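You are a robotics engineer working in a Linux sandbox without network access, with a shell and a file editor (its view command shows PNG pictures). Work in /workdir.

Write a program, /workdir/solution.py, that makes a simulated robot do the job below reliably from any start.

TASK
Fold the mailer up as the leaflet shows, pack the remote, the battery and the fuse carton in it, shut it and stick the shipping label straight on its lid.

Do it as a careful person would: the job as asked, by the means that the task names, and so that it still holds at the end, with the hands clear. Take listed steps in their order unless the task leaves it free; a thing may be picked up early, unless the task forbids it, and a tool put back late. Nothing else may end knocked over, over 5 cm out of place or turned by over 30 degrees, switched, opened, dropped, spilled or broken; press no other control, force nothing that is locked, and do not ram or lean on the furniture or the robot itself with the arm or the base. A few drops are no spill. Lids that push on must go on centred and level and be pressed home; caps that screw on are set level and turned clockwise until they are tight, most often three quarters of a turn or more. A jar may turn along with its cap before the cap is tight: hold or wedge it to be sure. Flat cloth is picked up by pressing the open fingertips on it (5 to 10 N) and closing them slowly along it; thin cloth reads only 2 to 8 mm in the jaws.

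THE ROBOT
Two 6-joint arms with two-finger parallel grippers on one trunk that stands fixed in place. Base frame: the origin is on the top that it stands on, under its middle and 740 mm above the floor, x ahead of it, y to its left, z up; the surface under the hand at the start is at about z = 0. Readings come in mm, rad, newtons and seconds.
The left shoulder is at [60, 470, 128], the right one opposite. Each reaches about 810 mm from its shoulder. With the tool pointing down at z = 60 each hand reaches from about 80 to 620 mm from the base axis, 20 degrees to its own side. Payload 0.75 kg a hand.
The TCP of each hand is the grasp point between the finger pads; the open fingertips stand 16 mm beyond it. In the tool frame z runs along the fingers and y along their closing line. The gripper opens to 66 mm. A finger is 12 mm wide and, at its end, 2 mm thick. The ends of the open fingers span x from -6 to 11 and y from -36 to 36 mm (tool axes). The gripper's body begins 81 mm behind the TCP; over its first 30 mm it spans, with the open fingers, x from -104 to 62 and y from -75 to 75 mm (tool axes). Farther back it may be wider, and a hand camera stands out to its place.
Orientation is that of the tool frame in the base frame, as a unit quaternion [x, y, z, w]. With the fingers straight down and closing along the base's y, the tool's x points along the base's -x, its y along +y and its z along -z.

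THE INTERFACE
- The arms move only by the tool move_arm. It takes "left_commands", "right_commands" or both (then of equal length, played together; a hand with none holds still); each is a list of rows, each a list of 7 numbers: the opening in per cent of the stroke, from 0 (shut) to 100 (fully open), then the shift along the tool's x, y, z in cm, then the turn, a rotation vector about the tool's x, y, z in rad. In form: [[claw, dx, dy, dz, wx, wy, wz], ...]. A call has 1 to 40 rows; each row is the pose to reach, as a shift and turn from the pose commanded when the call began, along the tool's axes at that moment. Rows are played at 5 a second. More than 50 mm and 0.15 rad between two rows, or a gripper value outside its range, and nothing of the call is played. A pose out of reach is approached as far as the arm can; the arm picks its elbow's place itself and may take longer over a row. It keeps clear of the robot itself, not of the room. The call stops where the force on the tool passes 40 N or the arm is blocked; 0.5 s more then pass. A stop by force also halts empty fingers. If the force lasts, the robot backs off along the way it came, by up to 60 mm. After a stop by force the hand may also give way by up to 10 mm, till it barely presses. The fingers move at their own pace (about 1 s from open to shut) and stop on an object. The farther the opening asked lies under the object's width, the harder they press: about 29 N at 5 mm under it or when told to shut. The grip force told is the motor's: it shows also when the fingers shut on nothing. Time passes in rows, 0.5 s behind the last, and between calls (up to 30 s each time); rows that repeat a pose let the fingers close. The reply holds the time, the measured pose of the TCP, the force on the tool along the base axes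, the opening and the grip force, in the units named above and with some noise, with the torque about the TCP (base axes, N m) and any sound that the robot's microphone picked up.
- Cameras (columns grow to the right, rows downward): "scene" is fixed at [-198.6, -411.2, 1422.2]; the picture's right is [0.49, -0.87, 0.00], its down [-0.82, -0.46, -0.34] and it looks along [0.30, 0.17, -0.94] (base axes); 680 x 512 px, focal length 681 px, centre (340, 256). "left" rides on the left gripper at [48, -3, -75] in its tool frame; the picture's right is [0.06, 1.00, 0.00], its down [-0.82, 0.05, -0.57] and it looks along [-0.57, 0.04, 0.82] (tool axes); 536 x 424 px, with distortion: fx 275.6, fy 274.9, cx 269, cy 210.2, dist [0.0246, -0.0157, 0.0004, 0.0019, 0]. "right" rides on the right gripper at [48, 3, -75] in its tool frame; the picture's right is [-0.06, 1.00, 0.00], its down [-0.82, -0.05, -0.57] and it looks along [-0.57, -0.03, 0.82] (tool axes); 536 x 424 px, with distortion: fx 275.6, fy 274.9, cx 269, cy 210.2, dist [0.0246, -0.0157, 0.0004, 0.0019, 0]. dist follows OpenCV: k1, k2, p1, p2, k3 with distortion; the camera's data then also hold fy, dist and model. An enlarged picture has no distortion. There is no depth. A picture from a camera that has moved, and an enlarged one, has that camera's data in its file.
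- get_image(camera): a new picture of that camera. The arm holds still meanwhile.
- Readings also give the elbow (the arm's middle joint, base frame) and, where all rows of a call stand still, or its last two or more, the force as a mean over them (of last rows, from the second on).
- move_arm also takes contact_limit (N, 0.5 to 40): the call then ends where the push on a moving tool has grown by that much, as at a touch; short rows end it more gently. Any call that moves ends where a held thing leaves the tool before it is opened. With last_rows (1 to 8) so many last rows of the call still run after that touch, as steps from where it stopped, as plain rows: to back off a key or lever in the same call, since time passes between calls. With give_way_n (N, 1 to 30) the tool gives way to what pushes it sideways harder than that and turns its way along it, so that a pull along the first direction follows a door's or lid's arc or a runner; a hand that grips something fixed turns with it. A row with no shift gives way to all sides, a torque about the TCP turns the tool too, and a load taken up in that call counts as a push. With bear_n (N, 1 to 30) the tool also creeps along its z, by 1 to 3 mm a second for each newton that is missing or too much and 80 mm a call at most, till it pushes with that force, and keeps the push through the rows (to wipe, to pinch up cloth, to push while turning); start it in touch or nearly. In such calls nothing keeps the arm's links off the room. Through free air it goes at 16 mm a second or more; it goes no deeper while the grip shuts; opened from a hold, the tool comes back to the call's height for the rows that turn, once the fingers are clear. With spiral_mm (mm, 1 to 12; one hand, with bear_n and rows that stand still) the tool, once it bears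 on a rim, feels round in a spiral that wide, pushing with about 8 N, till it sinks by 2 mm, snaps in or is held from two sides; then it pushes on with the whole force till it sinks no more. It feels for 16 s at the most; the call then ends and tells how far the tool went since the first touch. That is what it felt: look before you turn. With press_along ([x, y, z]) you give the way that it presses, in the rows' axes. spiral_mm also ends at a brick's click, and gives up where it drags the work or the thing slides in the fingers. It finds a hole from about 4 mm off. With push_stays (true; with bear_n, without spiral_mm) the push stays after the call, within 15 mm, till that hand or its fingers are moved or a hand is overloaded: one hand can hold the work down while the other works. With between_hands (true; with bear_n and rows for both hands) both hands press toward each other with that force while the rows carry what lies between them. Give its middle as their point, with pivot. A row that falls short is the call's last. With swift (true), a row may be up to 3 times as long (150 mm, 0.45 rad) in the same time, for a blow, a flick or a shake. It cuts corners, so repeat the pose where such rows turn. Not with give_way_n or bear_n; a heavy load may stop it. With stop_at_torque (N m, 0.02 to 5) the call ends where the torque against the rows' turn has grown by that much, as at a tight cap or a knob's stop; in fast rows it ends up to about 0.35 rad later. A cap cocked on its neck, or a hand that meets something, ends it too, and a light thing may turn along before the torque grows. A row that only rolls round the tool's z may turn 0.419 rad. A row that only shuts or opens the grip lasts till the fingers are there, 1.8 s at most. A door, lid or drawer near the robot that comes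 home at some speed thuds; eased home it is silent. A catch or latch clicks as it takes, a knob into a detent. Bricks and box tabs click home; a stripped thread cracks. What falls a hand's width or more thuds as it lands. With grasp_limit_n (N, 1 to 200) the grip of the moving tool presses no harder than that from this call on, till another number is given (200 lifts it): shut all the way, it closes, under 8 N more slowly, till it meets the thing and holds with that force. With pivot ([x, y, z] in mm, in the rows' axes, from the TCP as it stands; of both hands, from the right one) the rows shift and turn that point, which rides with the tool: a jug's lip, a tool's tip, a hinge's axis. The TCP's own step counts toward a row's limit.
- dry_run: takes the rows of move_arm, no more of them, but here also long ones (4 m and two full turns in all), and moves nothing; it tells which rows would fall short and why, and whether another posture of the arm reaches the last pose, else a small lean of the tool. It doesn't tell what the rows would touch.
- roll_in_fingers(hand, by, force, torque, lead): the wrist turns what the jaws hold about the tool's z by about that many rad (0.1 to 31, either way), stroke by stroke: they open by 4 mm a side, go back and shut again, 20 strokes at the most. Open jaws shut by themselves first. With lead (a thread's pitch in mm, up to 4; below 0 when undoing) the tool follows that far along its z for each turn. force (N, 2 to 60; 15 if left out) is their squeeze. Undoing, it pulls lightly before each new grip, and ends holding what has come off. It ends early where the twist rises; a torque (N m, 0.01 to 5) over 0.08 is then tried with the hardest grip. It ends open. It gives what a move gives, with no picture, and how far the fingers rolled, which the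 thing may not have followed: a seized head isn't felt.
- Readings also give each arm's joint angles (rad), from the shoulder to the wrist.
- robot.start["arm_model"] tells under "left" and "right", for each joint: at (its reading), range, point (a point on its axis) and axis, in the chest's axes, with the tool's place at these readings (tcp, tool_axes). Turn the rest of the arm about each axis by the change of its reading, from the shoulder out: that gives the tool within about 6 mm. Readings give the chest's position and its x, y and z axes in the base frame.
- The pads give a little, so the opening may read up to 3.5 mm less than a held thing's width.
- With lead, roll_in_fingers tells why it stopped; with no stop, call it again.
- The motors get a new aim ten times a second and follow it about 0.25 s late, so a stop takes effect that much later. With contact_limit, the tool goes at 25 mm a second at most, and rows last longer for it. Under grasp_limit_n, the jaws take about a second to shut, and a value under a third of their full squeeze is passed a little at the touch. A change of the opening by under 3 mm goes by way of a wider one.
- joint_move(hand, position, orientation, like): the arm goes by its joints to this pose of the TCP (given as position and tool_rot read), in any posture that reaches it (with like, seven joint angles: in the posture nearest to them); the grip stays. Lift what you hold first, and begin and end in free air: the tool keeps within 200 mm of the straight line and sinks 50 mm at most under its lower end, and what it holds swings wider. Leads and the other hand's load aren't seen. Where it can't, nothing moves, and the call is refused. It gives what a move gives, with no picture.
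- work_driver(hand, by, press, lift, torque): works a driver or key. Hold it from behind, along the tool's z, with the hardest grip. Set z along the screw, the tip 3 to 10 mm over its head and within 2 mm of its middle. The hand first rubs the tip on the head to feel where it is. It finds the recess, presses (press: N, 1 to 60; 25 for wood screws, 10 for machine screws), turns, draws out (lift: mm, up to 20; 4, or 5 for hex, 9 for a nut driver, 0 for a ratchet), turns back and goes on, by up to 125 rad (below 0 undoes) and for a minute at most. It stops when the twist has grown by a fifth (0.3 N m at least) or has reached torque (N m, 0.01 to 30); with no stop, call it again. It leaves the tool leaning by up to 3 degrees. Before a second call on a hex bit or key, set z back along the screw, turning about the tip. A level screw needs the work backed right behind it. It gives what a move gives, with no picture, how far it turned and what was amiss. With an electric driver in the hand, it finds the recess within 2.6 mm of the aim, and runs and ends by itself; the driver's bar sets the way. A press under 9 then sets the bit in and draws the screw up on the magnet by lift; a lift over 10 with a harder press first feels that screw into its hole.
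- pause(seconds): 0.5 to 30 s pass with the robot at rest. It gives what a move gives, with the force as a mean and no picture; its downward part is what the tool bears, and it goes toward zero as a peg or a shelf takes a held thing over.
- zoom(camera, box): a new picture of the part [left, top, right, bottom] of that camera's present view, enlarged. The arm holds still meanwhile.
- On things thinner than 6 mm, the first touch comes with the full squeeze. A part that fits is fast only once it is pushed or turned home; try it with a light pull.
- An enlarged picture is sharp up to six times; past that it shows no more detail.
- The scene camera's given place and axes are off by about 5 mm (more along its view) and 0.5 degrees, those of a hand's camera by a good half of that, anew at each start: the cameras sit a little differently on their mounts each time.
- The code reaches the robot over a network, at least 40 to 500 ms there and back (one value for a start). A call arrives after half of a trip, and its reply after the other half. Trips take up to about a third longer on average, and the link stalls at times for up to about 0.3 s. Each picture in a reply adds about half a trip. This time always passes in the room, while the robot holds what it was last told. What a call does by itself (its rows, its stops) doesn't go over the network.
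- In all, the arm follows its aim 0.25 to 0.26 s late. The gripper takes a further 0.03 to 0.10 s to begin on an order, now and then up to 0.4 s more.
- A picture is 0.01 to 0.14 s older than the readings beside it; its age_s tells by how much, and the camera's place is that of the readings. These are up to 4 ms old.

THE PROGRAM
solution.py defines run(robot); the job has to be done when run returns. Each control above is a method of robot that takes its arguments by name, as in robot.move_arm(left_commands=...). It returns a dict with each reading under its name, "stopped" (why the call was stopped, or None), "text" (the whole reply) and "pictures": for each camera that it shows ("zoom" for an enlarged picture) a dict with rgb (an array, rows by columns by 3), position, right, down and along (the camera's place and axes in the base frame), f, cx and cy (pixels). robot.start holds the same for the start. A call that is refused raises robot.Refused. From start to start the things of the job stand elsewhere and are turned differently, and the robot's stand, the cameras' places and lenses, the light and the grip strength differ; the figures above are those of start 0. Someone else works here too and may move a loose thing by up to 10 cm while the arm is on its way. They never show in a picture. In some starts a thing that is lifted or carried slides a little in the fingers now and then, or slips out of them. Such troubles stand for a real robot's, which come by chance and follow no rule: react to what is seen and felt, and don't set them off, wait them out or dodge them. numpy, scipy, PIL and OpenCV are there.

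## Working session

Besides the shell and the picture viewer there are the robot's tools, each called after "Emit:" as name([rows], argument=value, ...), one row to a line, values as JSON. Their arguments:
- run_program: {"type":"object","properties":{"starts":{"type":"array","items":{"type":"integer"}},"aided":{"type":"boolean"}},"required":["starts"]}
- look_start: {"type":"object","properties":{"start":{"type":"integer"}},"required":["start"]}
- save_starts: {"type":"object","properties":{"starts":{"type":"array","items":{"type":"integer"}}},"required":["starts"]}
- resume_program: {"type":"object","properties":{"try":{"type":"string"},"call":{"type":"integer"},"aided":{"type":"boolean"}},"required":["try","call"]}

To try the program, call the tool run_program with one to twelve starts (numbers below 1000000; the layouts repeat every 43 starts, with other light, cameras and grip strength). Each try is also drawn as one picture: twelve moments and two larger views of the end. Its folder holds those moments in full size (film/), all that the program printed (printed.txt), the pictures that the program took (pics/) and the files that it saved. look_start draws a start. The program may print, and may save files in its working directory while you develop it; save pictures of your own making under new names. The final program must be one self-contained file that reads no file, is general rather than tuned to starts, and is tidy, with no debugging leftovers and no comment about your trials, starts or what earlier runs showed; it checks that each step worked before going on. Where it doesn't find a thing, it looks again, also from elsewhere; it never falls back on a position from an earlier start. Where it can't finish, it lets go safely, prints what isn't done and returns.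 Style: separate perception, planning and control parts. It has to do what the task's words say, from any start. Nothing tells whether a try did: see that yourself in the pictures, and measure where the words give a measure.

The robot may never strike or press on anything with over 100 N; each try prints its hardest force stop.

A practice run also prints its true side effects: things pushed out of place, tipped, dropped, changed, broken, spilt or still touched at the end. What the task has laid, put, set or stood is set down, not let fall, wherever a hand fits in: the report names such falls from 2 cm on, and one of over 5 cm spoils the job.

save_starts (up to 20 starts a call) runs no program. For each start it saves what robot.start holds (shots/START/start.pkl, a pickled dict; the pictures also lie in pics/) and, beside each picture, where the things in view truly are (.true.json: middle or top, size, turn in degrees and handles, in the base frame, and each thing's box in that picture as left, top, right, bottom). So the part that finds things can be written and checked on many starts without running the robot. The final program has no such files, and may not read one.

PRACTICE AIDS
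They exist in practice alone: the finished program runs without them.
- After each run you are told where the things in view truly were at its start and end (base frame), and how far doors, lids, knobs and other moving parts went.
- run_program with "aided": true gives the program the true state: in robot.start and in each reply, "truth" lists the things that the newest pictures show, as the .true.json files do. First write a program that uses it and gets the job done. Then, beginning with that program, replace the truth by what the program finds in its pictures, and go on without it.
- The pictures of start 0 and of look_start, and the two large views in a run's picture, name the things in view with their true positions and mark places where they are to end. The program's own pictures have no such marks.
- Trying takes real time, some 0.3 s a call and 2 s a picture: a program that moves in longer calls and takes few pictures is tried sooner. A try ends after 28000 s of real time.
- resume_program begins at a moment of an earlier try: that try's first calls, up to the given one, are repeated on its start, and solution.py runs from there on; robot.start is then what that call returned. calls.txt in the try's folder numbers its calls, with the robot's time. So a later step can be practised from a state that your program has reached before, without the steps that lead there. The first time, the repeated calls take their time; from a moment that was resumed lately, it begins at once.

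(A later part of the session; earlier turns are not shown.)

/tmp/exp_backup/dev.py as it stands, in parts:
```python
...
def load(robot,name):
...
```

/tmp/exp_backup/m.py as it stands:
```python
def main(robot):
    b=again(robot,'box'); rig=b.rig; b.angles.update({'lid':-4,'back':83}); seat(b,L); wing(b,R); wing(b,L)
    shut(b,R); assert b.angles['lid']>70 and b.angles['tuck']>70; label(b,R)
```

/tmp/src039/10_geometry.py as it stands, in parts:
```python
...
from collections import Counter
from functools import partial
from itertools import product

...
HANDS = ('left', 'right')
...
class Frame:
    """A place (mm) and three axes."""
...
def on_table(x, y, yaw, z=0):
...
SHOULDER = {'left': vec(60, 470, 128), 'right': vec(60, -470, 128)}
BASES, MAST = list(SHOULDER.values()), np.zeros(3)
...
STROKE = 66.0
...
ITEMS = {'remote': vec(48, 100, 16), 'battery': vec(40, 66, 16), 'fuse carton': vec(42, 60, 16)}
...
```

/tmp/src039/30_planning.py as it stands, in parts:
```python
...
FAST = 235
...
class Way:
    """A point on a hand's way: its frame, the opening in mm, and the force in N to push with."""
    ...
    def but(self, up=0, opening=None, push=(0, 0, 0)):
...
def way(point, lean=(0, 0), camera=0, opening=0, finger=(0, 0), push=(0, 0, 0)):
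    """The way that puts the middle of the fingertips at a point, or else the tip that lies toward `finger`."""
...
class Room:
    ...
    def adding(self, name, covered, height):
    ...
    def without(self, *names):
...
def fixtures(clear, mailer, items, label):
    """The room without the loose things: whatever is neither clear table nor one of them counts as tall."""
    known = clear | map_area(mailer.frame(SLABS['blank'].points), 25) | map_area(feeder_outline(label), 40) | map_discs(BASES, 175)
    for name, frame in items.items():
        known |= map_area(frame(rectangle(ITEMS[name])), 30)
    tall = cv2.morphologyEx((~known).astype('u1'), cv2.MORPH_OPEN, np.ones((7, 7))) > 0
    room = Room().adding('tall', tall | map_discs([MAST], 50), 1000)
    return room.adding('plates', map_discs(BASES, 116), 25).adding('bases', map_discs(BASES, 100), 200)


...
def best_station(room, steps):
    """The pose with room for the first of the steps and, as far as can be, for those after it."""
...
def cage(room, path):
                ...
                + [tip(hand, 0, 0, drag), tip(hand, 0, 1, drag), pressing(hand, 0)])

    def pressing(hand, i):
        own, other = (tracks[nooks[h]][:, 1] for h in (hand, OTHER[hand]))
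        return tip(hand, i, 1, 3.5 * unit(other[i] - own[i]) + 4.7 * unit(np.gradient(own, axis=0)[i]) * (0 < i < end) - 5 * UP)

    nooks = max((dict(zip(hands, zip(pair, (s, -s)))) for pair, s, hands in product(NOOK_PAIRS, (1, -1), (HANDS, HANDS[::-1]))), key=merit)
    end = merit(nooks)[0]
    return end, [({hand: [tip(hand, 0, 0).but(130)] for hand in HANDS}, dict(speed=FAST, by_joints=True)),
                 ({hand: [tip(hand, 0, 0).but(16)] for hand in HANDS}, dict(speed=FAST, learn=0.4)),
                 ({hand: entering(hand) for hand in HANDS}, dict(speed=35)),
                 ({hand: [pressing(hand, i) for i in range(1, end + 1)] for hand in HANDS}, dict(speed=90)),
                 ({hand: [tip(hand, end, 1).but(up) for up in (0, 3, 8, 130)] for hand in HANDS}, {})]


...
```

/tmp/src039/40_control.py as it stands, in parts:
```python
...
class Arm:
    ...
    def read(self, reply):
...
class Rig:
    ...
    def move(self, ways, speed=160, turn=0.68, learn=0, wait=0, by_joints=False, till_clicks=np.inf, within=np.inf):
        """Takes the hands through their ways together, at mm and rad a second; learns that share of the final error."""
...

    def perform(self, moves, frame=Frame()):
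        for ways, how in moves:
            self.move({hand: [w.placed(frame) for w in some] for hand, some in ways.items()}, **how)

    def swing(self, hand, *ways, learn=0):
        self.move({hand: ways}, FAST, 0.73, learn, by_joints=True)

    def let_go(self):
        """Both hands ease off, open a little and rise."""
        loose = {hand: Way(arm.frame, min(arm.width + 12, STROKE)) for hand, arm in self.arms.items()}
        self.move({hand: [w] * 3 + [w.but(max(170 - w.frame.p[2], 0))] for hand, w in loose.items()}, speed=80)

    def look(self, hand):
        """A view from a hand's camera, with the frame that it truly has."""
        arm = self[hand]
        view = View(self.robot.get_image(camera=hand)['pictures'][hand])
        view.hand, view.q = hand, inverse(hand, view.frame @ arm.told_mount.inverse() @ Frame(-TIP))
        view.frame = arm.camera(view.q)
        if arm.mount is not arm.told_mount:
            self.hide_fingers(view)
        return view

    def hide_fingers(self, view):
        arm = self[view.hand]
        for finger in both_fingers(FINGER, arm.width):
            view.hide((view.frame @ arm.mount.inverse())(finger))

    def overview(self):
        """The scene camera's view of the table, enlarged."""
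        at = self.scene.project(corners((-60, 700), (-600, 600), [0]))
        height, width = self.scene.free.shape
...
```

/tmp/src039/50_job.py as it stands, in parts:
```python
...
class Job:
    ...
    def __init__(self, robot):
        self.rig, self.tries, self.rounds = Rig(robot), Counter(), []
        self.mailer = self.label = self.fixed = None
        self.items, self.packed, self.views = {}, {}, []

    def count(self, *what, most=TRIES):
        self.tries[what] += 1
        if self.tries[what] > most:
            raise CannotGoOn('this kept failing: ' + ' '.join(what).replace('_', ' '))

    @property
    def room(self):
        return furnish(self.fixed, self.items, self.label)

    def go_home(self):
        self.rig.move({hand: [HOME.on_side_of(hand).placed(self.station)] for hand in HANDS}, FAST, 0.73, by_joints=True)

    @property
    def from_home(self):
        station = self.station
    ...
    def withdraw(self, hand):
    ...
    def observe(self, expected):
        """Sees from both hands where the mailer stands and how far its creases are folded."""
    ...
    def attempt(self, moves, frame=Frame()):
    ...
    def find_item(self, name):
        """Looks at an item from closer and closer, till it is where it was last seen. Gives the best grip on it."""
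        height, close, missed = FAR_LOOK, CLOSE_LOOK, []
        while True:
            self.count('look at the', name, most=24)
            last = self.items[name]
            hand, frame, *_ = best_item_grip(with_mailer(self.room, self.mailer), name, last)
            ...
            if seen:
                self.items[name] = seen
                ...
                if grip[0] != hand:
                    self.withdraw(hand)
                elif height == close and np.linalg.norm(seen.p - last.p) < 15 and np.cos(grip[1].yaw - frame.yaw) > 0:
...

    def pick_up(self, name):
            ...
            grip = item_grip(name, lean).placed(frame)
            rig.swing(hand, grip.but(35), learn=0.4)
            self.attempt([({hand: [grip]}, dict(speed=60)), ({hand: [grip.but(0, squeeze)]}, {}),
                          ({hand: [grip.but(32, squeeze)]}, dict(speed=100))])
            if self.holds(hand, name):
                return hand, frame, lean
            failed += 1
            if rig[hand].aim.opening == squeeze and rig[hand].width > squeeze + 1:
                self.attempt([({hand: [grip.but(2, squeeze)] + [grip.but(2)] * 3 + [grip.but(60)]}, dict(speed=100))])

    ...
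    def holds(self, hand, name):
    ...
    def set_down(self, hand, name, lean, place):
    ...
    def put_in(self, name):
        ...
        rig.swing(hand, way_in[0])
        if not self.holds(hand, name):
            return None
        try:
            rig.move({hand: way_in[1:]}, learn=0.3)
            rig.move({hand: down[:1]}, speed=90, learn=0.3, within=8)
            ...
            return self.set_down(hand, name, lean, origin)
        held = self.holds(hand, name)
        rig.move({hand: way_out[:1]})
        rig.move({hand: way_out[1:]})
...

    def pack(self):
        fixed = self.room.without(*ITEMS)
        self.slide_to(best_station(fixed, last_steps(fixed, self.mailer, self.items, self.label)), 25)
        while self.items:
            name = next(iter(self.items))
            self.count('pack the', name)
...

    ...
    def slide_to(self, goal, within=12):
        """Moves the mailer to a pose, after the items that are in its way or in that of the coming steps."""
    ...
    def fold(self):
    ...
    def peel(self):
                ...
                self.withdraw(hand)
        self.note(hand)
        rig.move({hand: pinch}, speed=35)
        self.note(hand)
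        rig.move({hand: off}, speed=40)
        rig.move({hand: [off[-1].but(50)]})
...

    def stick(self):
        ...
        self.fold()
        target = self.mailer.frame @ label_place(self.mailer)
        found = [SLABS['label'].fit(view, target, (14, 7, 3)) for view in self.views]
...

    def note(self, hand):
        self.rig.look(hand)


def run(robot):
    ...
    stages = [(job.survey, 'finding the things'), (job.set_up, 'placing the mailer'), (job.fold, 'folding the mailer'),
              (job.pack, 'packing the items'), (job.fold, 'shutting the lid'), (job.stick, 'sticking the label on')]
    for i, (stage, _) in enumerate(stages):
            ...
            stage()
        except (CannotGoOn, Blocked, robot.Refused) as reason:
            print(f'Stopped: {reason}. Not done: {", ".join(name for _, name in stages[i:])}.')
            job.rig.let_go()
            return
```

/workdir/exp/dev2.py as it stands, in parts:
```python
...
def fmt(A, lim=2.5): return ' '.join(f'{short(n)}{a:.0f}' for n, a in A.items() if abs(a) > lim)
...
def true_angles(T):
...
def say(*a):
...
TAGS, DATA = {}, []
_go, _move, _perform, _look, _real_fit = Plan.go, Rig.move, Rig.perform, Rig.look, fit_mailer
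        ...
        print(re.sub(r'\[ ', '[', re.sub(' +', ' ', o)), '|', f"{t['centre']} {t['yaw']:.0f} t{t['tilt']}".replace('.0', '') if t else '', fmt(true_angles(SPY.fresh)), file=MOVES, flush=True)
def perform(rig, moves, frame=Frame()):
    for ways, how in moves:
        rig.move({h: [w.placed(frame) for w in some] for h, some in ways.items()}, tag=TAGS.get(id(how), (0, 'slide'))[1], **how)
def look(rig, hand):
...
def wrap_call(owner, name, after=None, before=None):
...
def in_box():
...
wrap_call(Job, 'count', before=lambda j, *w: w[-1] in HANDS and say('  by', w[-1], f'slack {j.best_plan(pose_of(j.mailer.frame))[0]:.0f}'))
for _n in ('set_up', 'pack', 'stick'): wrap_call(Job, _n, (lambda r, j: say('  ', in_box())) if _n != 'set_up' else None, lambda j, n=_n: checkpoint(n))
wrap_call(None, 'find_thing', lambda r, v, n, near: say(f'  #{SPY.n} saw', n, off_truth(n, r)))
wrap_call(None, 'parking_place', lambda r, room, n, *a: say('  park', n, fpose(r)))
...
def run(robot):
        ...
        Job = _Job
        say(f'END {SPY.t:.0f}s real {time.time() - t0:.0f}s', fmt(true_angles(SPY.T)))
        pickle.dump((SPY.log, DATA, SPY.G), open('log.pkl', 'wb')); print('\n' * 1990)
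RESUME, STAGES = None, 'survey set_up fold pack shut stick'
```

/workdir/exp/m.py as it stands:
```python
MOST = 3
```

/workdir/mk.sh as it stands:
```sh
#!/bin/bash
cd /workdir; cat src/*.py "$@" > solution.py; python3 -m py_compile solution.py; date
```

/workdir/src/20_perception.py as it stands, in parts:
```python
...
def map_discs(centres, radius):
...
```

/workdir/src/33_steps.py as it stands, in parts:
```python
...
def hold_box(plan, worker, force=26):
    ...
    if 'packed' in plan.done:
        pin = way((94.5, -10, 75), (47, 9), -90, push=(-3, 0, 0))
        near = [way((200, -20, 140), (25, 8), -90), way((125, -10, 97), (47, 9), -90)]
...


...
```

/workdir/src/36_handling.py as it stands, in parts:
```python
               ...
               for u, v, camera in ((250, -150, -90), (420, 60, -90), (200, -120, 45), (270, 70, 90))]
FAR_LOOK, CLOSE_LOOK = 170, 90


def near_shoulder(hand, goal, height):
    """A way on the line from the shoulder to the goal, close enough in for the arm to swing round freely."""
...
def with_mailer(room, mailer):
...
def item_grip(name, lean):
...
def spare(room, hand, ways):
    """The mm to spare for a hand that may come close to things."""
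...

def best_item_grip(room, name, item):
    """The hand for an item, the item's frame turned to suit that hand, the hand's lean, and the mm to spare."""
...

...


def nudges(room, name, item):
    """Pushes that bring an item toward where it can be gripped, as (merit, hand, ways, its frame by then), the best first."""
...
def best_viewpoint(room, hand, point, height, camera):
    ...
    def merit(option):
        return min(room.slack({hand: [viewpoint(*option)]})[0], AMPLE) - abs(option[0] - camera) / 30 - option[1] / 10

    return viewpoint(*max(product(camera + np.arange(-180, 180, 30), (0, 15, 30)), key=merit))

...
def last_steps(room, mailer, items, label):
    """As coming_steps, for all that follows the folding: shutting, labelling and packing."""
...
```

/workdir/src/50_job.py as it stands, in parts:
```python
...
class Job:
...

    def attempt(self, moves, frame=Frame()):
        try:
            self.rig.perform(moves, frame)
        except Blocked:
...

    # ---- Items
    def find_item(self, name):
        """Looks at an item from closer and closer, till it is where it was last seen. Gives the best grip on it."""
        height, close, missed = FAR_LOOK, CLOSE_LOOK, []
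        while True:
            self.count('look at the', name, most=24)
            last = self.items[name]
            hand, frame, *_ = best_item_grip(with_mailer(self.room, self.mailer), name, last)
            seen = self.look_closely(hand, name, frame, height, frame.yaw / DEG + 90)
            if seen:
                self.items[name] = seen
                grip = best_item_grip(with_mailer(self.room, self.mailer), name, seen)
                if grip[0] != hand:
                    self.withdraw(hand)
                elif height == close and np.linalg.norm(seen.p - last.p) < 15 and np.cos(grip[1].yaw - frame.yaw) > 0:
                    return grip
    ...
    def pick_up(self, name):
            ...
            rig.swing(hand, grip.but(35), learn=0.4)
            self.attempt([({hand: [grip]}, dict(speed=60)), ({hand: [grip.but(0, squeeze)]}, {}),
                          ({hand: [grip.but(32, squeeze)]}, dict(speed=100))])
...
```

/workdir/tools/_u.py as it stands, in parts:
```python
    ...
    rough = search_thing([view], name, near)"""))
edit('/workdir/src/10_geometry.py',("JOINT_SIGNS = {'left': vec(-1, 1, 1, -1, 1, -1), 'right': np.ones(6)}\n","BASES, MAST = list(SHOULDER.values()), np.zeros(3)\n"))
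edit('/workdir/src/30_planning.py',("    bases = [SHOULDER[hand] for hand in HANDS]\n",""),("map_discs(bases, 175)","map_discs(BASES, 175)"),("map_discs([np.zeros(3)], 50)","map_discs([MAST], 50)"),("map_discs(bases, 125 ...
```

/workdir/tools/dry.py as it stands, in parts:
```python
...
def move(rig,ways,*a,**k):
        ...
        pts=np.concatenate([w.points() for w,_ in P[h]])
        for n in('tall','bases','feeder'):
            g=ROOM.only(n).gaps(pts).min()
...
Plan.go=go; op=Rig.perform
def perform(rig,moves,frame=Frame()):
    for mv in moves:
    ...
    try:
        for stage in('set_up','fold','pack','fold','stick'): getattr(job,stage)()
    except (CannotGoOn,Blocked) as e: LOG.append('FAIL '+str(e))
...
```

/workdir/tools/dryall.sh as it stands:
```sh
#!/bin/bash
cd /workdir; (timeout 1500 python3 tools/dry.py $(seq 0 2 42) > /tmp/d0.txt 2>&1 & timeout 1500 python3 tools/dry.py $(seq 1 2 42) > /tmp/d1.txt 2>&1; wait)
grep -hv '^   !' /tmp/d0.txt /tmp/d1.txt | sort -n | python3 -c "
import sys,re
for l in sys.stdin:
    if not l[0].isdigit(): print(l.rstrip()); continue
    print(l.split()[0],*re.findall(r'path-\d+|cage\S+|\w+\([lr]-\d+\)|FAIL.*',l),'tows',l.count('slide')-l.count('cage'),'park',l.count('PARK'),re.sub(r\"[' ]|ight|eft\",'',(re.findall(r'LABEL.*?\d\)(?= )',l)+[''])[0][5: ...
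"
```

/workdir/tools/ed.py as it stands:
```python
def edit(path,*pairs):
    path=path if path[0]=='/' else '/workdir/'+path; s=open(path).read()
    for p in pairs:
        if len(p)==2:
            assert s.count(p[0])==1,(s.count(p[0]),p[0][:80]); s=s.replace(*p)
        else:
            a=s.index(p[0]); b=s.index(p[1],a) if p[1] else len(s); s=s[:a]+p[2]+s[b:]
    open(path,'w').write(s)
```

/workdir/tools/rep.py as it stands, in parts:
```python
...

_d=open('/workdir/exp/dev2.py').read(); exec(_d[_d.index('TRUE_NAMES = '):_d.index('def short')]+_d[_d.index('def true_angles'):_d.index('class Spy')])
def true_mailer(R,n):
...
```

```bash
cd /workdir && tools/py.sh <<'E'
from ed import edit
edit('src/10_geometry.py',("from functools import partial\n","from contextlib import suppress\nfrom functools import partial\n"))
edit('src/30_planning.py',
("""    return room.adding('plates', map_discs(BASES, 116), 25).adding('bases', map_discs(BASES, 100), 200)
""","""    for name, radius, height in (('plates', 112, 25), ('bases', 100, 200), ('upper arms', 68, 380)):
        room = room.adding(name, map_discs(BASES, radius), height)
    return room
"""),
("for hand in HANDS}, dict(speed=FAST, by_joints=True)),","for hand in HANDS}, dict(speed=FAST, learn=0.5, by_joints=True)),"))
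edit('src/33_steps.py',("pin = way((94.5, -10, 75), (47, 9), -90, push=(-3, 0, 0))","pin = way((93, -10, 73), (47, 9), -90, push=(-4, 0, 0))"))
edit('src/36_handling.py',
("def best_item_grip(","def nudges(",'''def best_item_grip(room, name, item, ready=None):
    """The hand for an item, the item's frame turned to suit it, its lean, and the mm to spare. A ready hand is favoured."""
    def merit(option):
        hand, frame, lean, slack = option
        return (min(slack, 16) + min(slack, 60) / 30 - lean / 3 - np.linalg.norm(item.p - SHOULDER[hand]) / 100
                + 7 * (hand == ready and frame is item))

    return max(((hand, frame, lean, spare(room.without(name), hand, [item_grip(name, lean).but(up).placed(frame) for up in (0, 40)]))
                for hand, frame, lean in product(HANDS, (item, item @ HALF_TURN), (10, 19))), key=merit)


'''),
("- option[1] / 10","- abs(option[1]) / 10"),("(0, 15, 30)), key=merit))","(0, 15, 30, -15, -28)), key=merit))"),
("FAR_LOOK, CLOSE_LOOK = 170, 90\n","FAR_LOOK, CLOSE_LOOK = 170, 90\nHALF_TURN = on_table(0, 0, np.pi)\n"))
edit('src/40_control.py',
("    def perform(self","    def look(self",'''    def perform(self, moves, frame=Frame()):
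        """Makes the moves, or gives them up where they are blocked. Hands that have pushed on nothing yet go back as they came."""
        trail = [{hand: [self[hand].aim] for hand in HANDS}]
        try:
            for ways, how in moves:
                placed = {hand: [w.placed(frame) for w in some] for hand, some in ways.items()}
                self.move(placed, **how)
                trail.append(placed)
        except Blocked:
            if any(w.push.any() for ways in trail for some in ways.values() for w in some):
                return self.let_go()
            for ways in reversed(trail):
                self.move({hand: some[::-1] for hand, some in ways.items()}, by_joints=True)

    def swing(self, hand, *ways, learn=0):
        """Takes one hand through free air, if need be by a detour on which it can turn freely."""
        try:
            self.move({hand: ways}, FAST, 0.73, learn, by_joints=True)
        except Blocked:
            detour = [near_shoulder(hand, w, max(w.frame.p[2], 170)) for w in (self[hand].aim, ways[0])]
            self.move({hand: [*detour, *ways]}, FAST, 0.73, learn, by_joints=True)

    def let_go(self):
        """Both hands ease off, open a little and rise."""
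        loose = {hand: Way(arm.frame, min(arm.width + 12, STROKE)) for hand, arm in self.arms.items()}
        for hands in (HANDS, HANDS[:1], HANDS[1:]):
            with suppress(Blocked):
                return self.move({hand: [w] * 3 + [w.but(max(170 - w.frame.p[2], 0))] for hand, w in loose.items() if hand in hands}, 80)

'''))
edit('src/50_job.py',
("    def attempt(self","    # ---- Items",""),
("""        height, close, missed = FAR_LOOK, CLOSE_LOOK, []
""","""        height, close, missed, hand = FAR_LOOK, CLOSE_LOOK, [], None
"""),
("self.mailer), name, last)","self.mailer), name, last, hand)"),
("""                self.items[name] = seen
                grip = best_item_grip(with_mailer(self.room, self.mailer), name, seen)
""","""                self.items[name] = seen = seen if np.cos(seen.yaw - frame.yaw) > 0 else seen @ HALF_TURN
                grip = best_item_grip(with_mailer(self.room, self.mailer), name, seen, hand)
"""),
("and np.cos(grip[1].yaw - frame.yaw) > 0:","and grip[1] is seen:"))
s=open('/workdir/src/50_job.py').read().replace('self.attempt(','self.rig.perform(')
open('/workdir/src/50_job.py','w').write(s)
E
grep -n 'rig.perform' src/50_job.py
```

```text
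162:            self.rig.perform([({hand: [grip]}, dict(speed=60)), ({hand: [grip.but(0, squeeze)]}, {}),
168:                self.rig.perform([({hand: [grip.but(2, squeeze)] + [grip.but(2)] * 3 + [grip.but(60)]}, dict(speed=100))])
177:        self.rig.perform([({hand: [near_shoulder(hand, ways[0], 220), ways[0]]}, dict(speed=FAST, by_joints=True)), ({hand: ways[1:]}, dict(speed=70))])
187:        self.rig.perform([({hand: [grip.but(30)]}, {}), ({hand: [grip.but(0.5)]}, dict(speed=60)), ({hand: [grip.but(0.5, grip.opening + 20)]}, {})])
249:            self.rig.perform(moves)
275:        self.rig.perform(plan.moves, self.mailer.frame)
339:        self.rig.perform(plan.moves, box)
```

```bash
cd /workdir && tools/py.sh <<'E'
from ed import edit
edit('src/50_job.py',
("self.mailer = self.label = self.fixed = None","self.mailer = self.label = self.fixed = self.load = None"),
("""    @property
    def room(self):""",'''    def persist(self, stage):
        """Does a stage. After a blocked move the hands get clear, and the stage goes on from what is seen then."""
        while True:
            with suppress(Blocked):
                return stage()
            self.count('move the hands', most=6)
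            with suppress(Blocked):
                self.get_clear()
                if self.fixed:
                    self.observe(self.mailer)

    def get_clear(self):
        with suppress(Blocked):
            if self.load:
                self.set_down(*self.load)
        self.rig.let_go()

    @property
    def room(self):'''),
("""            if self.holds(hand, name):
                return hand, frame, lean
""","""            if self.holds(hand, name):
                self.load = hand, name, lean, frame
                return hand, frame, lean
"""),
("""            rig.swing(hand, grip.but(35), learn=0.4)
            self.rig.perform([({hand: [grip]}, dict(speed=60)), ({hand: [grip.but(0, squeeze)]}, {}),
                          ({hand: [grip.but(32, squeeze)]}, dict(speed=100))])
""","""            rig.perform([({hand: [grip.but(35)]}, dict(speed=FAST, learn=0.4, by_joints=True)), ({hand: [grip]}, dict(speed=60, within=8)),
                         ({hand: [grip.but(0, squeeze)]}, {}), ({hand: [grip.but(32, squeeze)]}, dict(speed=100))])
"""),
("                self.rig.perform([({hand: [grip.but(2, s","                rig.perform([({hand: [grip.but(2, s"),
("""        self.rig.perform([({hand: [grip.but(30)]}""","        self.withdraw(hand)","""        self.rig.move({hand: [grip.but(30)]})
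        with suppress(Blocked):
            self.rig.move({hand: [grip.but(0.5)]}, speed=60)
        self.items[name], self.load = place, None
        self.rig.move({hand: [self.rig[hand].aim.but(opening=grip.opening + 20)]})
"""),
("""        if not self.holds(hand, name):
            return None
""","""        if not self.holds(hand, name):
            self.load = None
            return None
"""),
("        held = self.holds(hand, name)\n","        held, self.load = self.holds(hand, name), None\n"),
("""        fixed = self.room.without(*ITEMS)
        self.slide_to(best_station(fixed, last_steps(fixed, self.mailer, self.items, self.label)), 25)
""","""        fixed = self.room.without(*ITEMS)
        if not self.packed:
            self.slide_to(best_station(fixed, last_steps(fixed, self.mailer, self.items, self.label)), 25)
"""),
("        self.note(hand)\n        rig.move({hand: pinch}, speed=35)\n        self.note(hand)\n","        rig.move({hand: pinch}, speed=35)\n"),
("        self.rig.perform(plan.moves, box)\n","        target = ","""        while rig[hand].aim.opening == 0:
            self.count('lay the label')
            rig.perform(plan.moves, box)

    def inspect(self):
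        self.observe(self.mailer)
        self.fold()
"""),
("\n    def note(self, hand):\n        self.rig.look(hand)\n",""),
("(job.stick, 'sticking the label on')]","(job.stick, 'sticking the label on'),\n              (job.inspect, 'checking the parcel')]"),
("            stage()\n        except (CannotGoOn, Blocked, robot","            job.persist(stage)\n        except (CannotGoOn, robot"),
("            job.rig.let_go()","            job.get_clear()"))
edit('exp/dev2.py',
("def perform(rig","def look(","""def perform(rig, moves, frame=Frame()):
    _perform(rig, [(ways, dict(how, tag=TAGS.get(id(how), (0, 'slide'))[1])) for ways, how in moves], frame)
"""),("'pack', 'stick'):\n        if n not","'pack', 'stick', 'inspect'):\n        if n not"),("pack shut stick'","pack stick inspect'"),
("for _n in ('set_up', 'pack', 'stick'): wrap_call(Job, _n, (lambda r, j: say('  ', in_box())) if _n != 'set_up' else None,","wrap_call(Job, 'get_clear', before=lambda j: say('  GET CLEAR', j.load and j.load[1]))\nfor _n in ('set_up', 'pack', 'stick', 'inspect'): wrap_call(Job, _n, (lambda r, j: say('  ', in_box())) if _n == 'pack' else None,"),
("fmt(true_angles(SPY.T)))","fmt(true_angles(SPY.T)), '|', in_box())"))
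edit('tools/dry.py',("'fold','stick'): getattr","'fold','stick','inspect'): getattr"),("for n in('tall','bases','feeder')","for n in('tall','bases','feeder','upper arms')"))
E
time tools/dryall.sh; echo; all=1 python3 tools/drysum.py /tmp/d0.txt /tmp/d1.txt | head -50
```

```text
Still running in the background as job /tmp/bash_jobs.1000/4897421ce132 (pid 11558).
```

```bash
cat /tmp/bash_jobs.1000/4897421ce132/stdout | cut -c1-3000; cat /tmp/bash_jobs.1000/4897421ce132/stderr
```

```text
0 cage22/31 cage16/16 tows 6 park 2 1(r,(50,-65,0),1) | 1 cage29/35 cage15/15 tows 6 park 2 14(r,(60,0,0),0) | 2 cage21/49 cage32/32 tows 7 park 2 8(r,(52,45,180),0) | 3 cage14/14 tows 6 park 2 5(r,(52,-45,0),1) | 4 path-13 cage16/16 tows 7 park 2 14(r,(60,0,0),0) | 5 path-44 cage28/28 tows 10 park 2 -6(l,(50,-65,0),0) | 6 cage15/15 tows 5 park 1 14(r,(60,0,0),0) | 7 cage11/11 fold_ears(r-5) tows 8 park 1 14(r,(60,0,0),0) | 8 cage15/15 tows 7 park 2 11(r,(55,-25,0),0) | 9 cage11/11 tows 9 park 2 14(r,(60,0,0),0) | 10 cage14/14 tows 7 park 2 14(r,(60,0,0),0) | 11 cage16/16 fold_ears(r-1) tows 7 park 1 8(r,(70,-25,0),0) | 12 cage15/15 tows 6 park 1 11(r,(55,-25,0),0) | 13 path-5 cage15/15 tows 8 park 1 14(r,(60,0,0),0) | 14 path-17 cage13/13 tows 7 park 3 14(r,(60,0,0),0) | 15 cage11/11 tows 5 park 1 5(r,(52,-45,0),1) | 16 cage13/13 fold_ears(r-4) tows 9 park 2 5(r,(52,-45,0),1) | 17 cage12/12 tows 5 park 1 6(r,(50,65,180),0) | 18 path-42 cage22/32 path-30 cage17/17 fold_ears(r-3) tows 10 park 2 14(r,(60,0,0),0) | 19 cage14/14 tows 6 park 2 9(r,(75,0,0),0) | 20 cage16/16 tows 6 park 2 14(r,(60,0,0),0) | 21 cage11/11 tows 6 park 2 14(r,(60,0,0),0) | 22 cage11/11 tows 5 park 1 8(r,(70,-25,0),0) | 23 cage12/12 tows 6 park 2 11(r,(55,-25,0),0) | 24 cage11/11 tows 9 park 3 11(r,(55,-25,0),0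) | 25 cage11/11 tows 7 park 1 14(r,(60,0,0),0) | 26 cage21/28 cage15/15 tows 11 park 3 5(r,(52,-45,0),1) | 27 cage14/14 tows 7 park 3 5(r,(52,-45,0),1) | 28 path-13 cage19/19 tows 9 park 2 14(r,(60,0,0),0) | 29 cage16/16 tows 6 park 1 14(r,(60,0,0),0) | 30 cage15/15 tows 6 park 2 14(r,(60,0,0),0) | 31 cage17/17 tows 5 park 1 14(r,(60,0,0),0) | 32 path-2 cage15/15 tows 6 park 1 11(r,(55,-25,0),0) | 33 cage16/16 tows 7 park 3 -6(r,(50,-65,0),1) | 34 cage11/11 tows 6 park 0 14(r,(60,0,0),0) | 35 cage15/15 tows 8 park 3 14(r,(60,0,0),0) | 36 cage12/12 tows 7 park 2 14(r,(60,0,0),0) | 37 path-75 cage0/30 path-75 cage0/30 raise_fro(l-335) path-74 fold_ears(l-8) tows 8 park 1 2(l,(70,25,180),1) | 38 cage11/11 tows 7 park 2 14(r,(60,0,0),0) | 39 path-6 cage15/39 cage14/28 cage15/19 cage12/12 tows 10 park 3 11(r,(55,-25,0),0) | 40 cage14/14 fold_ears(r-4) tows 9 park 1 14(r,(60,0,0),0) | 41 path-8 cage11/11 tows 9 park 2 11(r,(55,-25,0),0) | 42 cage11/11 tows 5 park 1 8(r,(70,-25,0),0) | 
43 raise_front: plan.go([under(6)] + [under(a, min( | HANDS 0:3 2:3 4:3
8 go_home: self.rig.move({hand: [HOME.on_side_of(h | tall 16:-38 18:-58 28:-4
4 swing: self.move({hand: ways}, FAST, 0.73, learn | tall 2:-13 17:-40 37:-6
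4 slide | tall 18:4 37:-30 39:-11
3 fold_ears: plan.go([behind(start + 50, 80, 88), | tall 16:2 40:2 11:0
3 hold_box: plan.go(worker, near, speed=FAST) | tall 16:-9 40:-21 29:-4
2 lean_lid: plan.leave([on_flap(86, u=150).but(25) | tall 16:-9 40:-21
2 stick_label: plan.go([dab(u, v, *how) for v, u i | HANDS 5:-2 37:-2
2 hold_box: plan.go(worker, near, speed=FAST) | jump 37:0.76 37:6.14
1 swing: self.move({hand: ways}, FAST, 0.73, learn | q5 2:-3.02..0.89
1 stick_label: plan.go([lower_tip(free + 45, -25)] | q5 2:-3.00..-2.85
1 fold_wing: plan.leave([between], way_back) | tall 29:-4
1 raise_front: plan.go([way((50, -138, 100), **pry | tall 37:-10
1 raise_front: plan.leave([plan.worker.but(50)], [ | q5 37:-3.11..3.03
1 raise_front: plan.leave([plan.worker.but(50)], [ | jump 37:6.14
1 raise_front: plan.leave([plan.worker.but(50)], [ | tall 37:-46
1 go_home: self.rig.move({hand: [HOME.on_side_of(h | HANDS 37:-2
1 fold_ears: plan.go([behind(start + 50, 80, 88), | q4 37:0.17..0.55
1 fold_ears: plan.go([behind(a, force=2.3 * (a > 1 | q4 37:0.15..0.65
1 hold_box: plan.go(worker, near, speed=FAST) | q5 37:-3.00..3.14
1 fold_wing: plan.leave([between], way_back) | q5 37:-3.12..3.12
1 fold_wing: plan.leave([between], way_back) | jump 37:6.13

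real	11m39.965s
user	21m12.820s
sys	0m37.615s
```

```bash
cd /workdir && ./mk.sh exp/dev2.py exp/m.py && timeout 500 python3 tools/devtest.py 2>&1 | tail -5 | cut -c1-200; cp -r src /tmp/src040
```

```text
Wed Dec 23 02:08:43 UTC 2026
```

Emit:
run_program(starts=[185,188,198,177,209,190,212,205,172,174,189,183], aided=true)

```text
start 185: the program ran to its end; ended at 761 s after 336 calls; force stops 0; side effects: none; picture: runs/040_start185/film.png
truly, at the start (base frame, mm): mailer middle [183.0, 47.0, 2.0], turned -107.0 degrees; remote middle [447.0, 333.0, 8.0], turned 2.0 degrees; mailer inside top [187.0, 46.0, 3.0], turned -107.0 degrees; battery middle [196.0, 446.0, 8.0], turned -145.0 degrees; fuse carton middle [331.0, 398.0, 8.0], turned 68.0 degrees; shipping label middle [181.0, -285.0, 75.0], turned -124.0 degrees; mailer back wall middle [274.0, 18.0, 2.0], turned to -0.0 degrees (shut 90.0, open 0.0); mailer lid middle [362.0, -9.0, 2.0], turned to -0.0 degrees (shut 90.0, open 0.0); mailer right back ear middle [236.0, -97.0, 2.0], turned to 0.0 degrees (shut 90.0, open 0.0); mailer right lid wing middle [328.0, -118.0, 2.0], turned to 0.0 degrees (shut 90.0, open 0.0); mailer left back ear middle [308.0, 135.0, 2.0], turned to 0.0 degrees (shut 90.0, open 0.0); mailer left lid wing middle [396.0, 99.0, 2.0], turned to 0.0 degrees (shut 90.0, open 0.0); mailer tuck flap middle [447.0, -36.0, 2.0], turned to -0.0 degrees (shut 90.0, open 0.0); mailer right outer wall middle [143.0, -81.0, 2.0], turned to -0.0 degrees (shut 90.0, open 0.0); mailer left outer wall middle [223.0, 175.0, 2.0], turned to -0.0 degrees (shut 90.0, open 0.0); mailer right wall top middle [132.0, -118.0, 2.0], turned to 0.0 degrees (shut 90.0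, open 0.0)
truly, at the end (base frame, mm): mailer middle [323.0, 11.0, 2.0], turned -83.0 degrees; remote middle [325.0, 61.0, 11.0], turned -83.0 degrees; mailer inside top [327.0, 12.0, 3.0], turned -83.0 degrees; battery middle [196.0, 446.0, 8.0], turned -145.0 degrees; fuse carton middle [331.0, 398.0, 8.0], turned 68.0 degrees; shipping label middle [181.0, -285.0, 75.0], turned -124.0 degrees; mailer right lid wing middle [401.0, -68.0, 135.0], turned to 87.2 degrees (shut 90.0, open 0.0); mailer right wall top middle [334.0, -83.0, 73.0], turned to 81.4 degrees (shut 90.0, open 0.0); mailer right outer wall middle [335.0, -87.0, 37.0], turned to 89.6 degrees (shut 90.0, open 0.0); mailer right back ear middle [371.0, -79.0, 38.0], turned to 89.5 degrees (shut 90.0, open 0.0); mailer right inner wall middle [334.0, -80.0, 39.0], turned to 98.0 degrees (shut 90.0, open 0.0); mailer tuck flap middle [458.0, 27.0, 201.0], turned to -9.7 degrees (shut 90.0, open 0.0); mailer right front ear middle [302.0, -87.0, 36.0], turned to 89.5 degrees (shut 90.0, open 0.0); mailer lid middle [415.0, 22.0, 124.0], turned to -19.3 degrees (shut 90.0, open 0.0); label feeder middle [216.0, -308.0, 38.0], turned -124.0 degrees; leaflet middle [626.0, -294.0, 133.0], turned -83.0 degrees
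truly, parts that move: mailer back wall turns from 90 (shut) to 0 (open) degrees: -0 at the start, -0 to 91.1 on the way, 83.5 at the end; mailer lid turns from 90 (shut) to 0 (open) degrees: -0 at the start, -40.9 to 12.7 on the way, -19.3 at the end; mailer right back ear turns from 90 (shut) to 0 (open) degrees: 0 at the start, -11.5 to 137 on the way, 89.5 at the end; mailer right lid wing turns from 90 (shut) to 0 (open) degrees: 0 at the start, 0 to 158.4 on the way, 87.2 at the end; mailer left back ear turns from 90 (shut) to 0 (open) degrees: 0 at the start, -1 to 138.4 on the way, 89.7 at the end; mailer left lid wing turns from 90 (shut) to 0 (open) degrees: 0 at the start, 0 to 171.3 on the way, 95.3 at the end; mailer tuck flap turns from 90 (shut) to 0 (open) degrees: -0 at the start, -23.1 to -0 on the way, -9.7 at the end; mailer right outer wall turns from 90 (shut) to 0 (open) degrees: -0 at the start, -0.5 to 90.4 on the way, 89.6 at the end
Stopped: this kept failing: look at the battery. Not done: packing the items, shutting the lid, sticking the label on, checking the parcel.

start 188: the program ran to its end; ended at 1234 s after 451 calls; force stops 0; side effects: none; picture: runs/040_start188/film.png
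truly, at the start (base frame, mm): mailer middle [242.0, 31.0, 2.0], turned -77.0 degrees; remote middle [405.0, 337.0, 8.0], turned -149.0 degrees; battery middle [31.0, 232.0, 8.0], turned 157.0 degrees; fuse carton middle [196.0, 431.0, 8.0], turned -135.0 degrees; shipping label middle [162.0, -340.0, 75.0], turned -78.0 degrees; leaflet middle [555.0, -330.0, 133.0], turned -78.0 degrees; label feeder middle [204.0, -331.0, 38.0], turned -78.0 degrees; mailer left inner wall middle [193.0, 237.0, 2.0], turned to 0.0 degrees (shut 90.0, open 0.0); mailer left back ear middle [305.0, 171.0, 2.0], turned to 0.0 degrees (shut 90.0, open 0.0); mailer left lid wing middle [398.0, 186.0, 2.0], turned to 0.0 degrees (shut 90.0, open 0.0); mailer left wall top middle [202.0, 200.0, 2.0], turned to 0.0 degrees (shut 90.0, open 0.0); mailer right inner wall middle [292.0, -174.0, 2.0], turned to 0.0 degrees (shut 90.0, open 0.0); mailer left outer wall middle [211.0, 162.0, 2.0], turned to -0.0 degrees (shut 90.0, open 0.0); mailer lid middle [425.0, 75.0, 2.0], turned to -0.0 degrees (shut 90.0, open 0.0); mailer back wall middle [334.0, 53.0, 2.0], turned to -0.0 degrees (shut 90.0, open 0.0); mailer left front ear middle [124.0, 128.0, 2.0], turned to -0.0 degrees (shut 90.0, open 0.0)
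truly, at the end (base frame, mm): mailer middle [247.0, 54.0, 2.0], turned -108.0 degrees; remote middle [269.0, 103.0, 11.0], turned -109.0 degrees; battery middle [236.0, 3.0, 11.0], turned -109.0 degrees; fuse carton middle [243.0, 55.0, 11.0], turned 72.0 degrees; shipping label middle [247.0, 37.0, 71.0], turned 72.0 degrees; mailer left wall top middle [276.0, 145.0, 73.0], turned to 85.5 degrees (shut 90.0, open 0.0); mailer right wall top middle [217.0, -36.0, 73.0], turned to 85.7 degrees (shut 90.0, open 0.0); mailer left outer wall middle [277.0, 148.0, 37.0], turned to 89.6 degrees (shut 90.0, open 0.0); mailer left lid wing middle [283.0, 134.0, 43.0], turned to 89.2 degrees (shut 90.0, open 0.0); mailer right outer wall middle [216.0, -40.0, 37.0], turned to 89.6 degrees (shut 90.0, open 0.0); mailer left back ear middle [311.0, 133.0, 38.0], turned to 89.5 degrees (shut 90.0, open 0.0); mailer right back ear middle [252.0, -48.0, 38.0], turned to 89.5 degrees (shut 90.0, open 0.0); mailer right lid wing middle [231.0, -29.0, 43.0], turned to 96.4 degrees (shut 90.0, open 0.0); mailer left inner wall middle [275.0, 141.0, 38.0], turned to 93.9 degrees (shut 90.0, open 0.0); mailer right inner wall middle [219.0, -33.0, 38.0], turned to 93.7 degrees (shut 90.0, open 0.0); mailer right front ear middle [185.0, -26.0, 37.0], turned to 89.5 degrees (shut 90.0, open 0.0)
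truly, parts that move: mailer left inner wall turns from 90 (shut) to 0 (open) degrees: 0 at the start, 0 to 104.4 on the way, 93.9 at the end; mailer left back ear turns from 90 (shut) to 0 (open) degrees: 0 at the start, -0.9 to 137.8 on the way, 89.5 at the end; mailer left lid wing turns from 90 (shut) to 0 (open) degrees: 0 at the start, 0 to 159.6 on the way, 89.2 at the end; mailer left wall top turns from 90 (shut) to 0 (open) degrees: 0 at the start, 0 to 90.2 on the way, 85.5 at the end; mailer right inner wall turns from 90 (shut) to 0 (open) degrees: 0 at the start, -0.2 to 106.9 on the way, 93.7 at the end; mailer left outer wall turns from 90 (shut) to 0 (open) degrees: -0 at the start, -0 to 90.4 on the way, 89.6 at the end; mailer lid turns from 90 (shut) to 0 (open) degrees: -0 at the start, -18.5 to 98.5 on the way, 98.5 at the end; mailer back wall turns from 90 (shut) to 0 (open) degrees: -0 at the start, -0 to 91.1 on the way, 83.8 at the end

start 198: the program ran to its end; ended at 753 s after 338 calls; force stops 3, the hardest at 47 N; side effects: none; picture: runs/040_start198/film.png
truly, at the start (base frame, mm): mailer middle [433.0, -3.0, 2.0], turned 31.0 degrees; remote middle [131.0, 338.0, 8.0], turned -74.0 degrees; mailer inside top [431.0, 0.0, 3.0], turned 31.0 degrees; battery middle [94.0, 125.0, 8.0], turned -141.0 degrees; fuse carton middle [252.0, 371.0, 8.0], turned 65.0 degrees; shipping label middle [120.0, -314.0, 75.0], turned -67.0 degrees; mailer left outer wall middle [317.0, -71.0, 2.0], turned to -0.0 degrees (shut 90.0, open 0.0); mailer left wall top middle [284.0, -91.0, 2.0], turned to 0.0 degrees (shut 90.0, open 0.0); mailer left back ear middle [281.0, 15.0, 2.0], turned to 0.0 degrees (shut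 90.0, open 0.0); mailer left front ear middle [376.0, -145.0, 2.0], turned to -0.0 degrees (shut 90.0, open 0.0); mailer back wall middle [384.0, 78.0, 2.0], turned to -0.0 degrees (shut 90.0, open 0.0); mailer left inner wall middle [251.0, -111.0, 2.0], turned to 0.0 degrees (shut 90.0, open 0.0); mailer front wall middle [481.0, -84.0, 2.0], turned to 0.0 degrees (shut 90.0, open 0.0); mailer left lid wing middle [239.0, 101.0, 2.0], turned to 0.0 degrees (shut 90.0, open 0.0); mailer lid middle [337.0, 158.0, 2.0], turned to -0.0 degrees (shut 90.0, open 0.0); mailer tuck flap middle [292.0, 235.0, 2.0], turned to -0.0 degrees (shut 90.0, open 0.0)
truly, at the end (base frame, mm): mailer middle [287.0, 1.0, 2.0], turned -90.0 degrees; remote middle [-34.0, 305.0, 8.0], turned -83.0 degrees; mailer inside top [291.0, 1.0, 3.0], turned -90.0 degrees; battery middle [34.0, 166.0, 8.0], turned -171.0 degrees; fuse carton middle [244.0, 491.0, 8.0], turned 87.0 degrees; shipping label middle [120.0, -314.0, 75.0], turned -67.0 degrees; mailer right lid wing middle [356.0, -113.0, 130.0], turned to 0.5 degrees (shut 90.0, open 0.0); mailer left lid wing middle [351.0, 114.0, 130.0], turned to 9.7 degrees (shut 90.0, open 0.0); mailer left inner wall middle [287.0, 134.0, 93.0], turned to 6.2 degrees (shut 90.0, open 0.0); mailer left wall top middle [287.0, 146.0, 57.0], turned to 56.4 degrees (shut 90.0, open 0.0); mailer right wall top middle [287.0, -94.0, 73.0], turned to 81.8 degrees (shut 90.0, open 0.0); mailer tuck flap middle [372.0, 1.0, 216.0], turned to -17.3 degrees (shut 90.0, open 0.0); mailer left outer wall middle [287.0, 123.0, 28.0], turned to 47.4 degrees (shut 90.0, open 0.0); mailer right outer wall middle [287.0, -98.0, 37.0], turned to 89.6 degrees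 (shut 90.0, open 0.0); mailer right back ear middle [322.0, -94.0, 38.0], turned to 89.5 degrees (shut 90.0, open 0.0); mailer left back ear middle [322.0, 99.0, 38.0], turned to 82.3 degrees (shut 90.0, open 0.0)
truly, parts that move: mailer left outer wall turns from 90 (shut) to 0 (open) degrees: -0 at the start, -0 to 90.4 on the way, 47.4 at the end; mailer left wall top turns from 90 (shut) to 0 (open) degrees: 0 at the start, 0 to 103.8 on the way, 56.4 at the end; mailer left back ear turns from 90 (shut) to 0 (open) degrees: 0 at the start, -0.9 to 137.6 on the way, 82.3 at the end; mailer left front ear turns from 90 (shut) to 0 (open) degrees: -0 at the start, -8.8 to 144.8 on the way, 85.1 at the end; mailer back wall turns from 90 (shut) to 0 (open) degrees: -0 at the start, -0 to 90.9 on the way, 85.4 at the end; mailer left inner wall turns from 90 (shut) to 0 (open) degrees: 0 at the start, 0 to 21.7 on the way, 6.2 at the end; mailer front wall turns from 90 (shut) to 0 (open) degrees: 0 at the start, 0 to 144.5 on the way, 88.4 at the end; mailer left lid wing turns from 90 (shut) to 0 (open) degrees: 0 at the start, 0 to 23.7 on the way, 9.7 at the end
Stopped: this kept failing: roll side left. Not done: folding the mailer, packing the items, shutting the lid, sticking the label on, checking the parcel.

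start 177: the program ran to its end; ended at 936 s after 426 calls; force stops 0; side effects: none; picture: runs/040_start177/film.png
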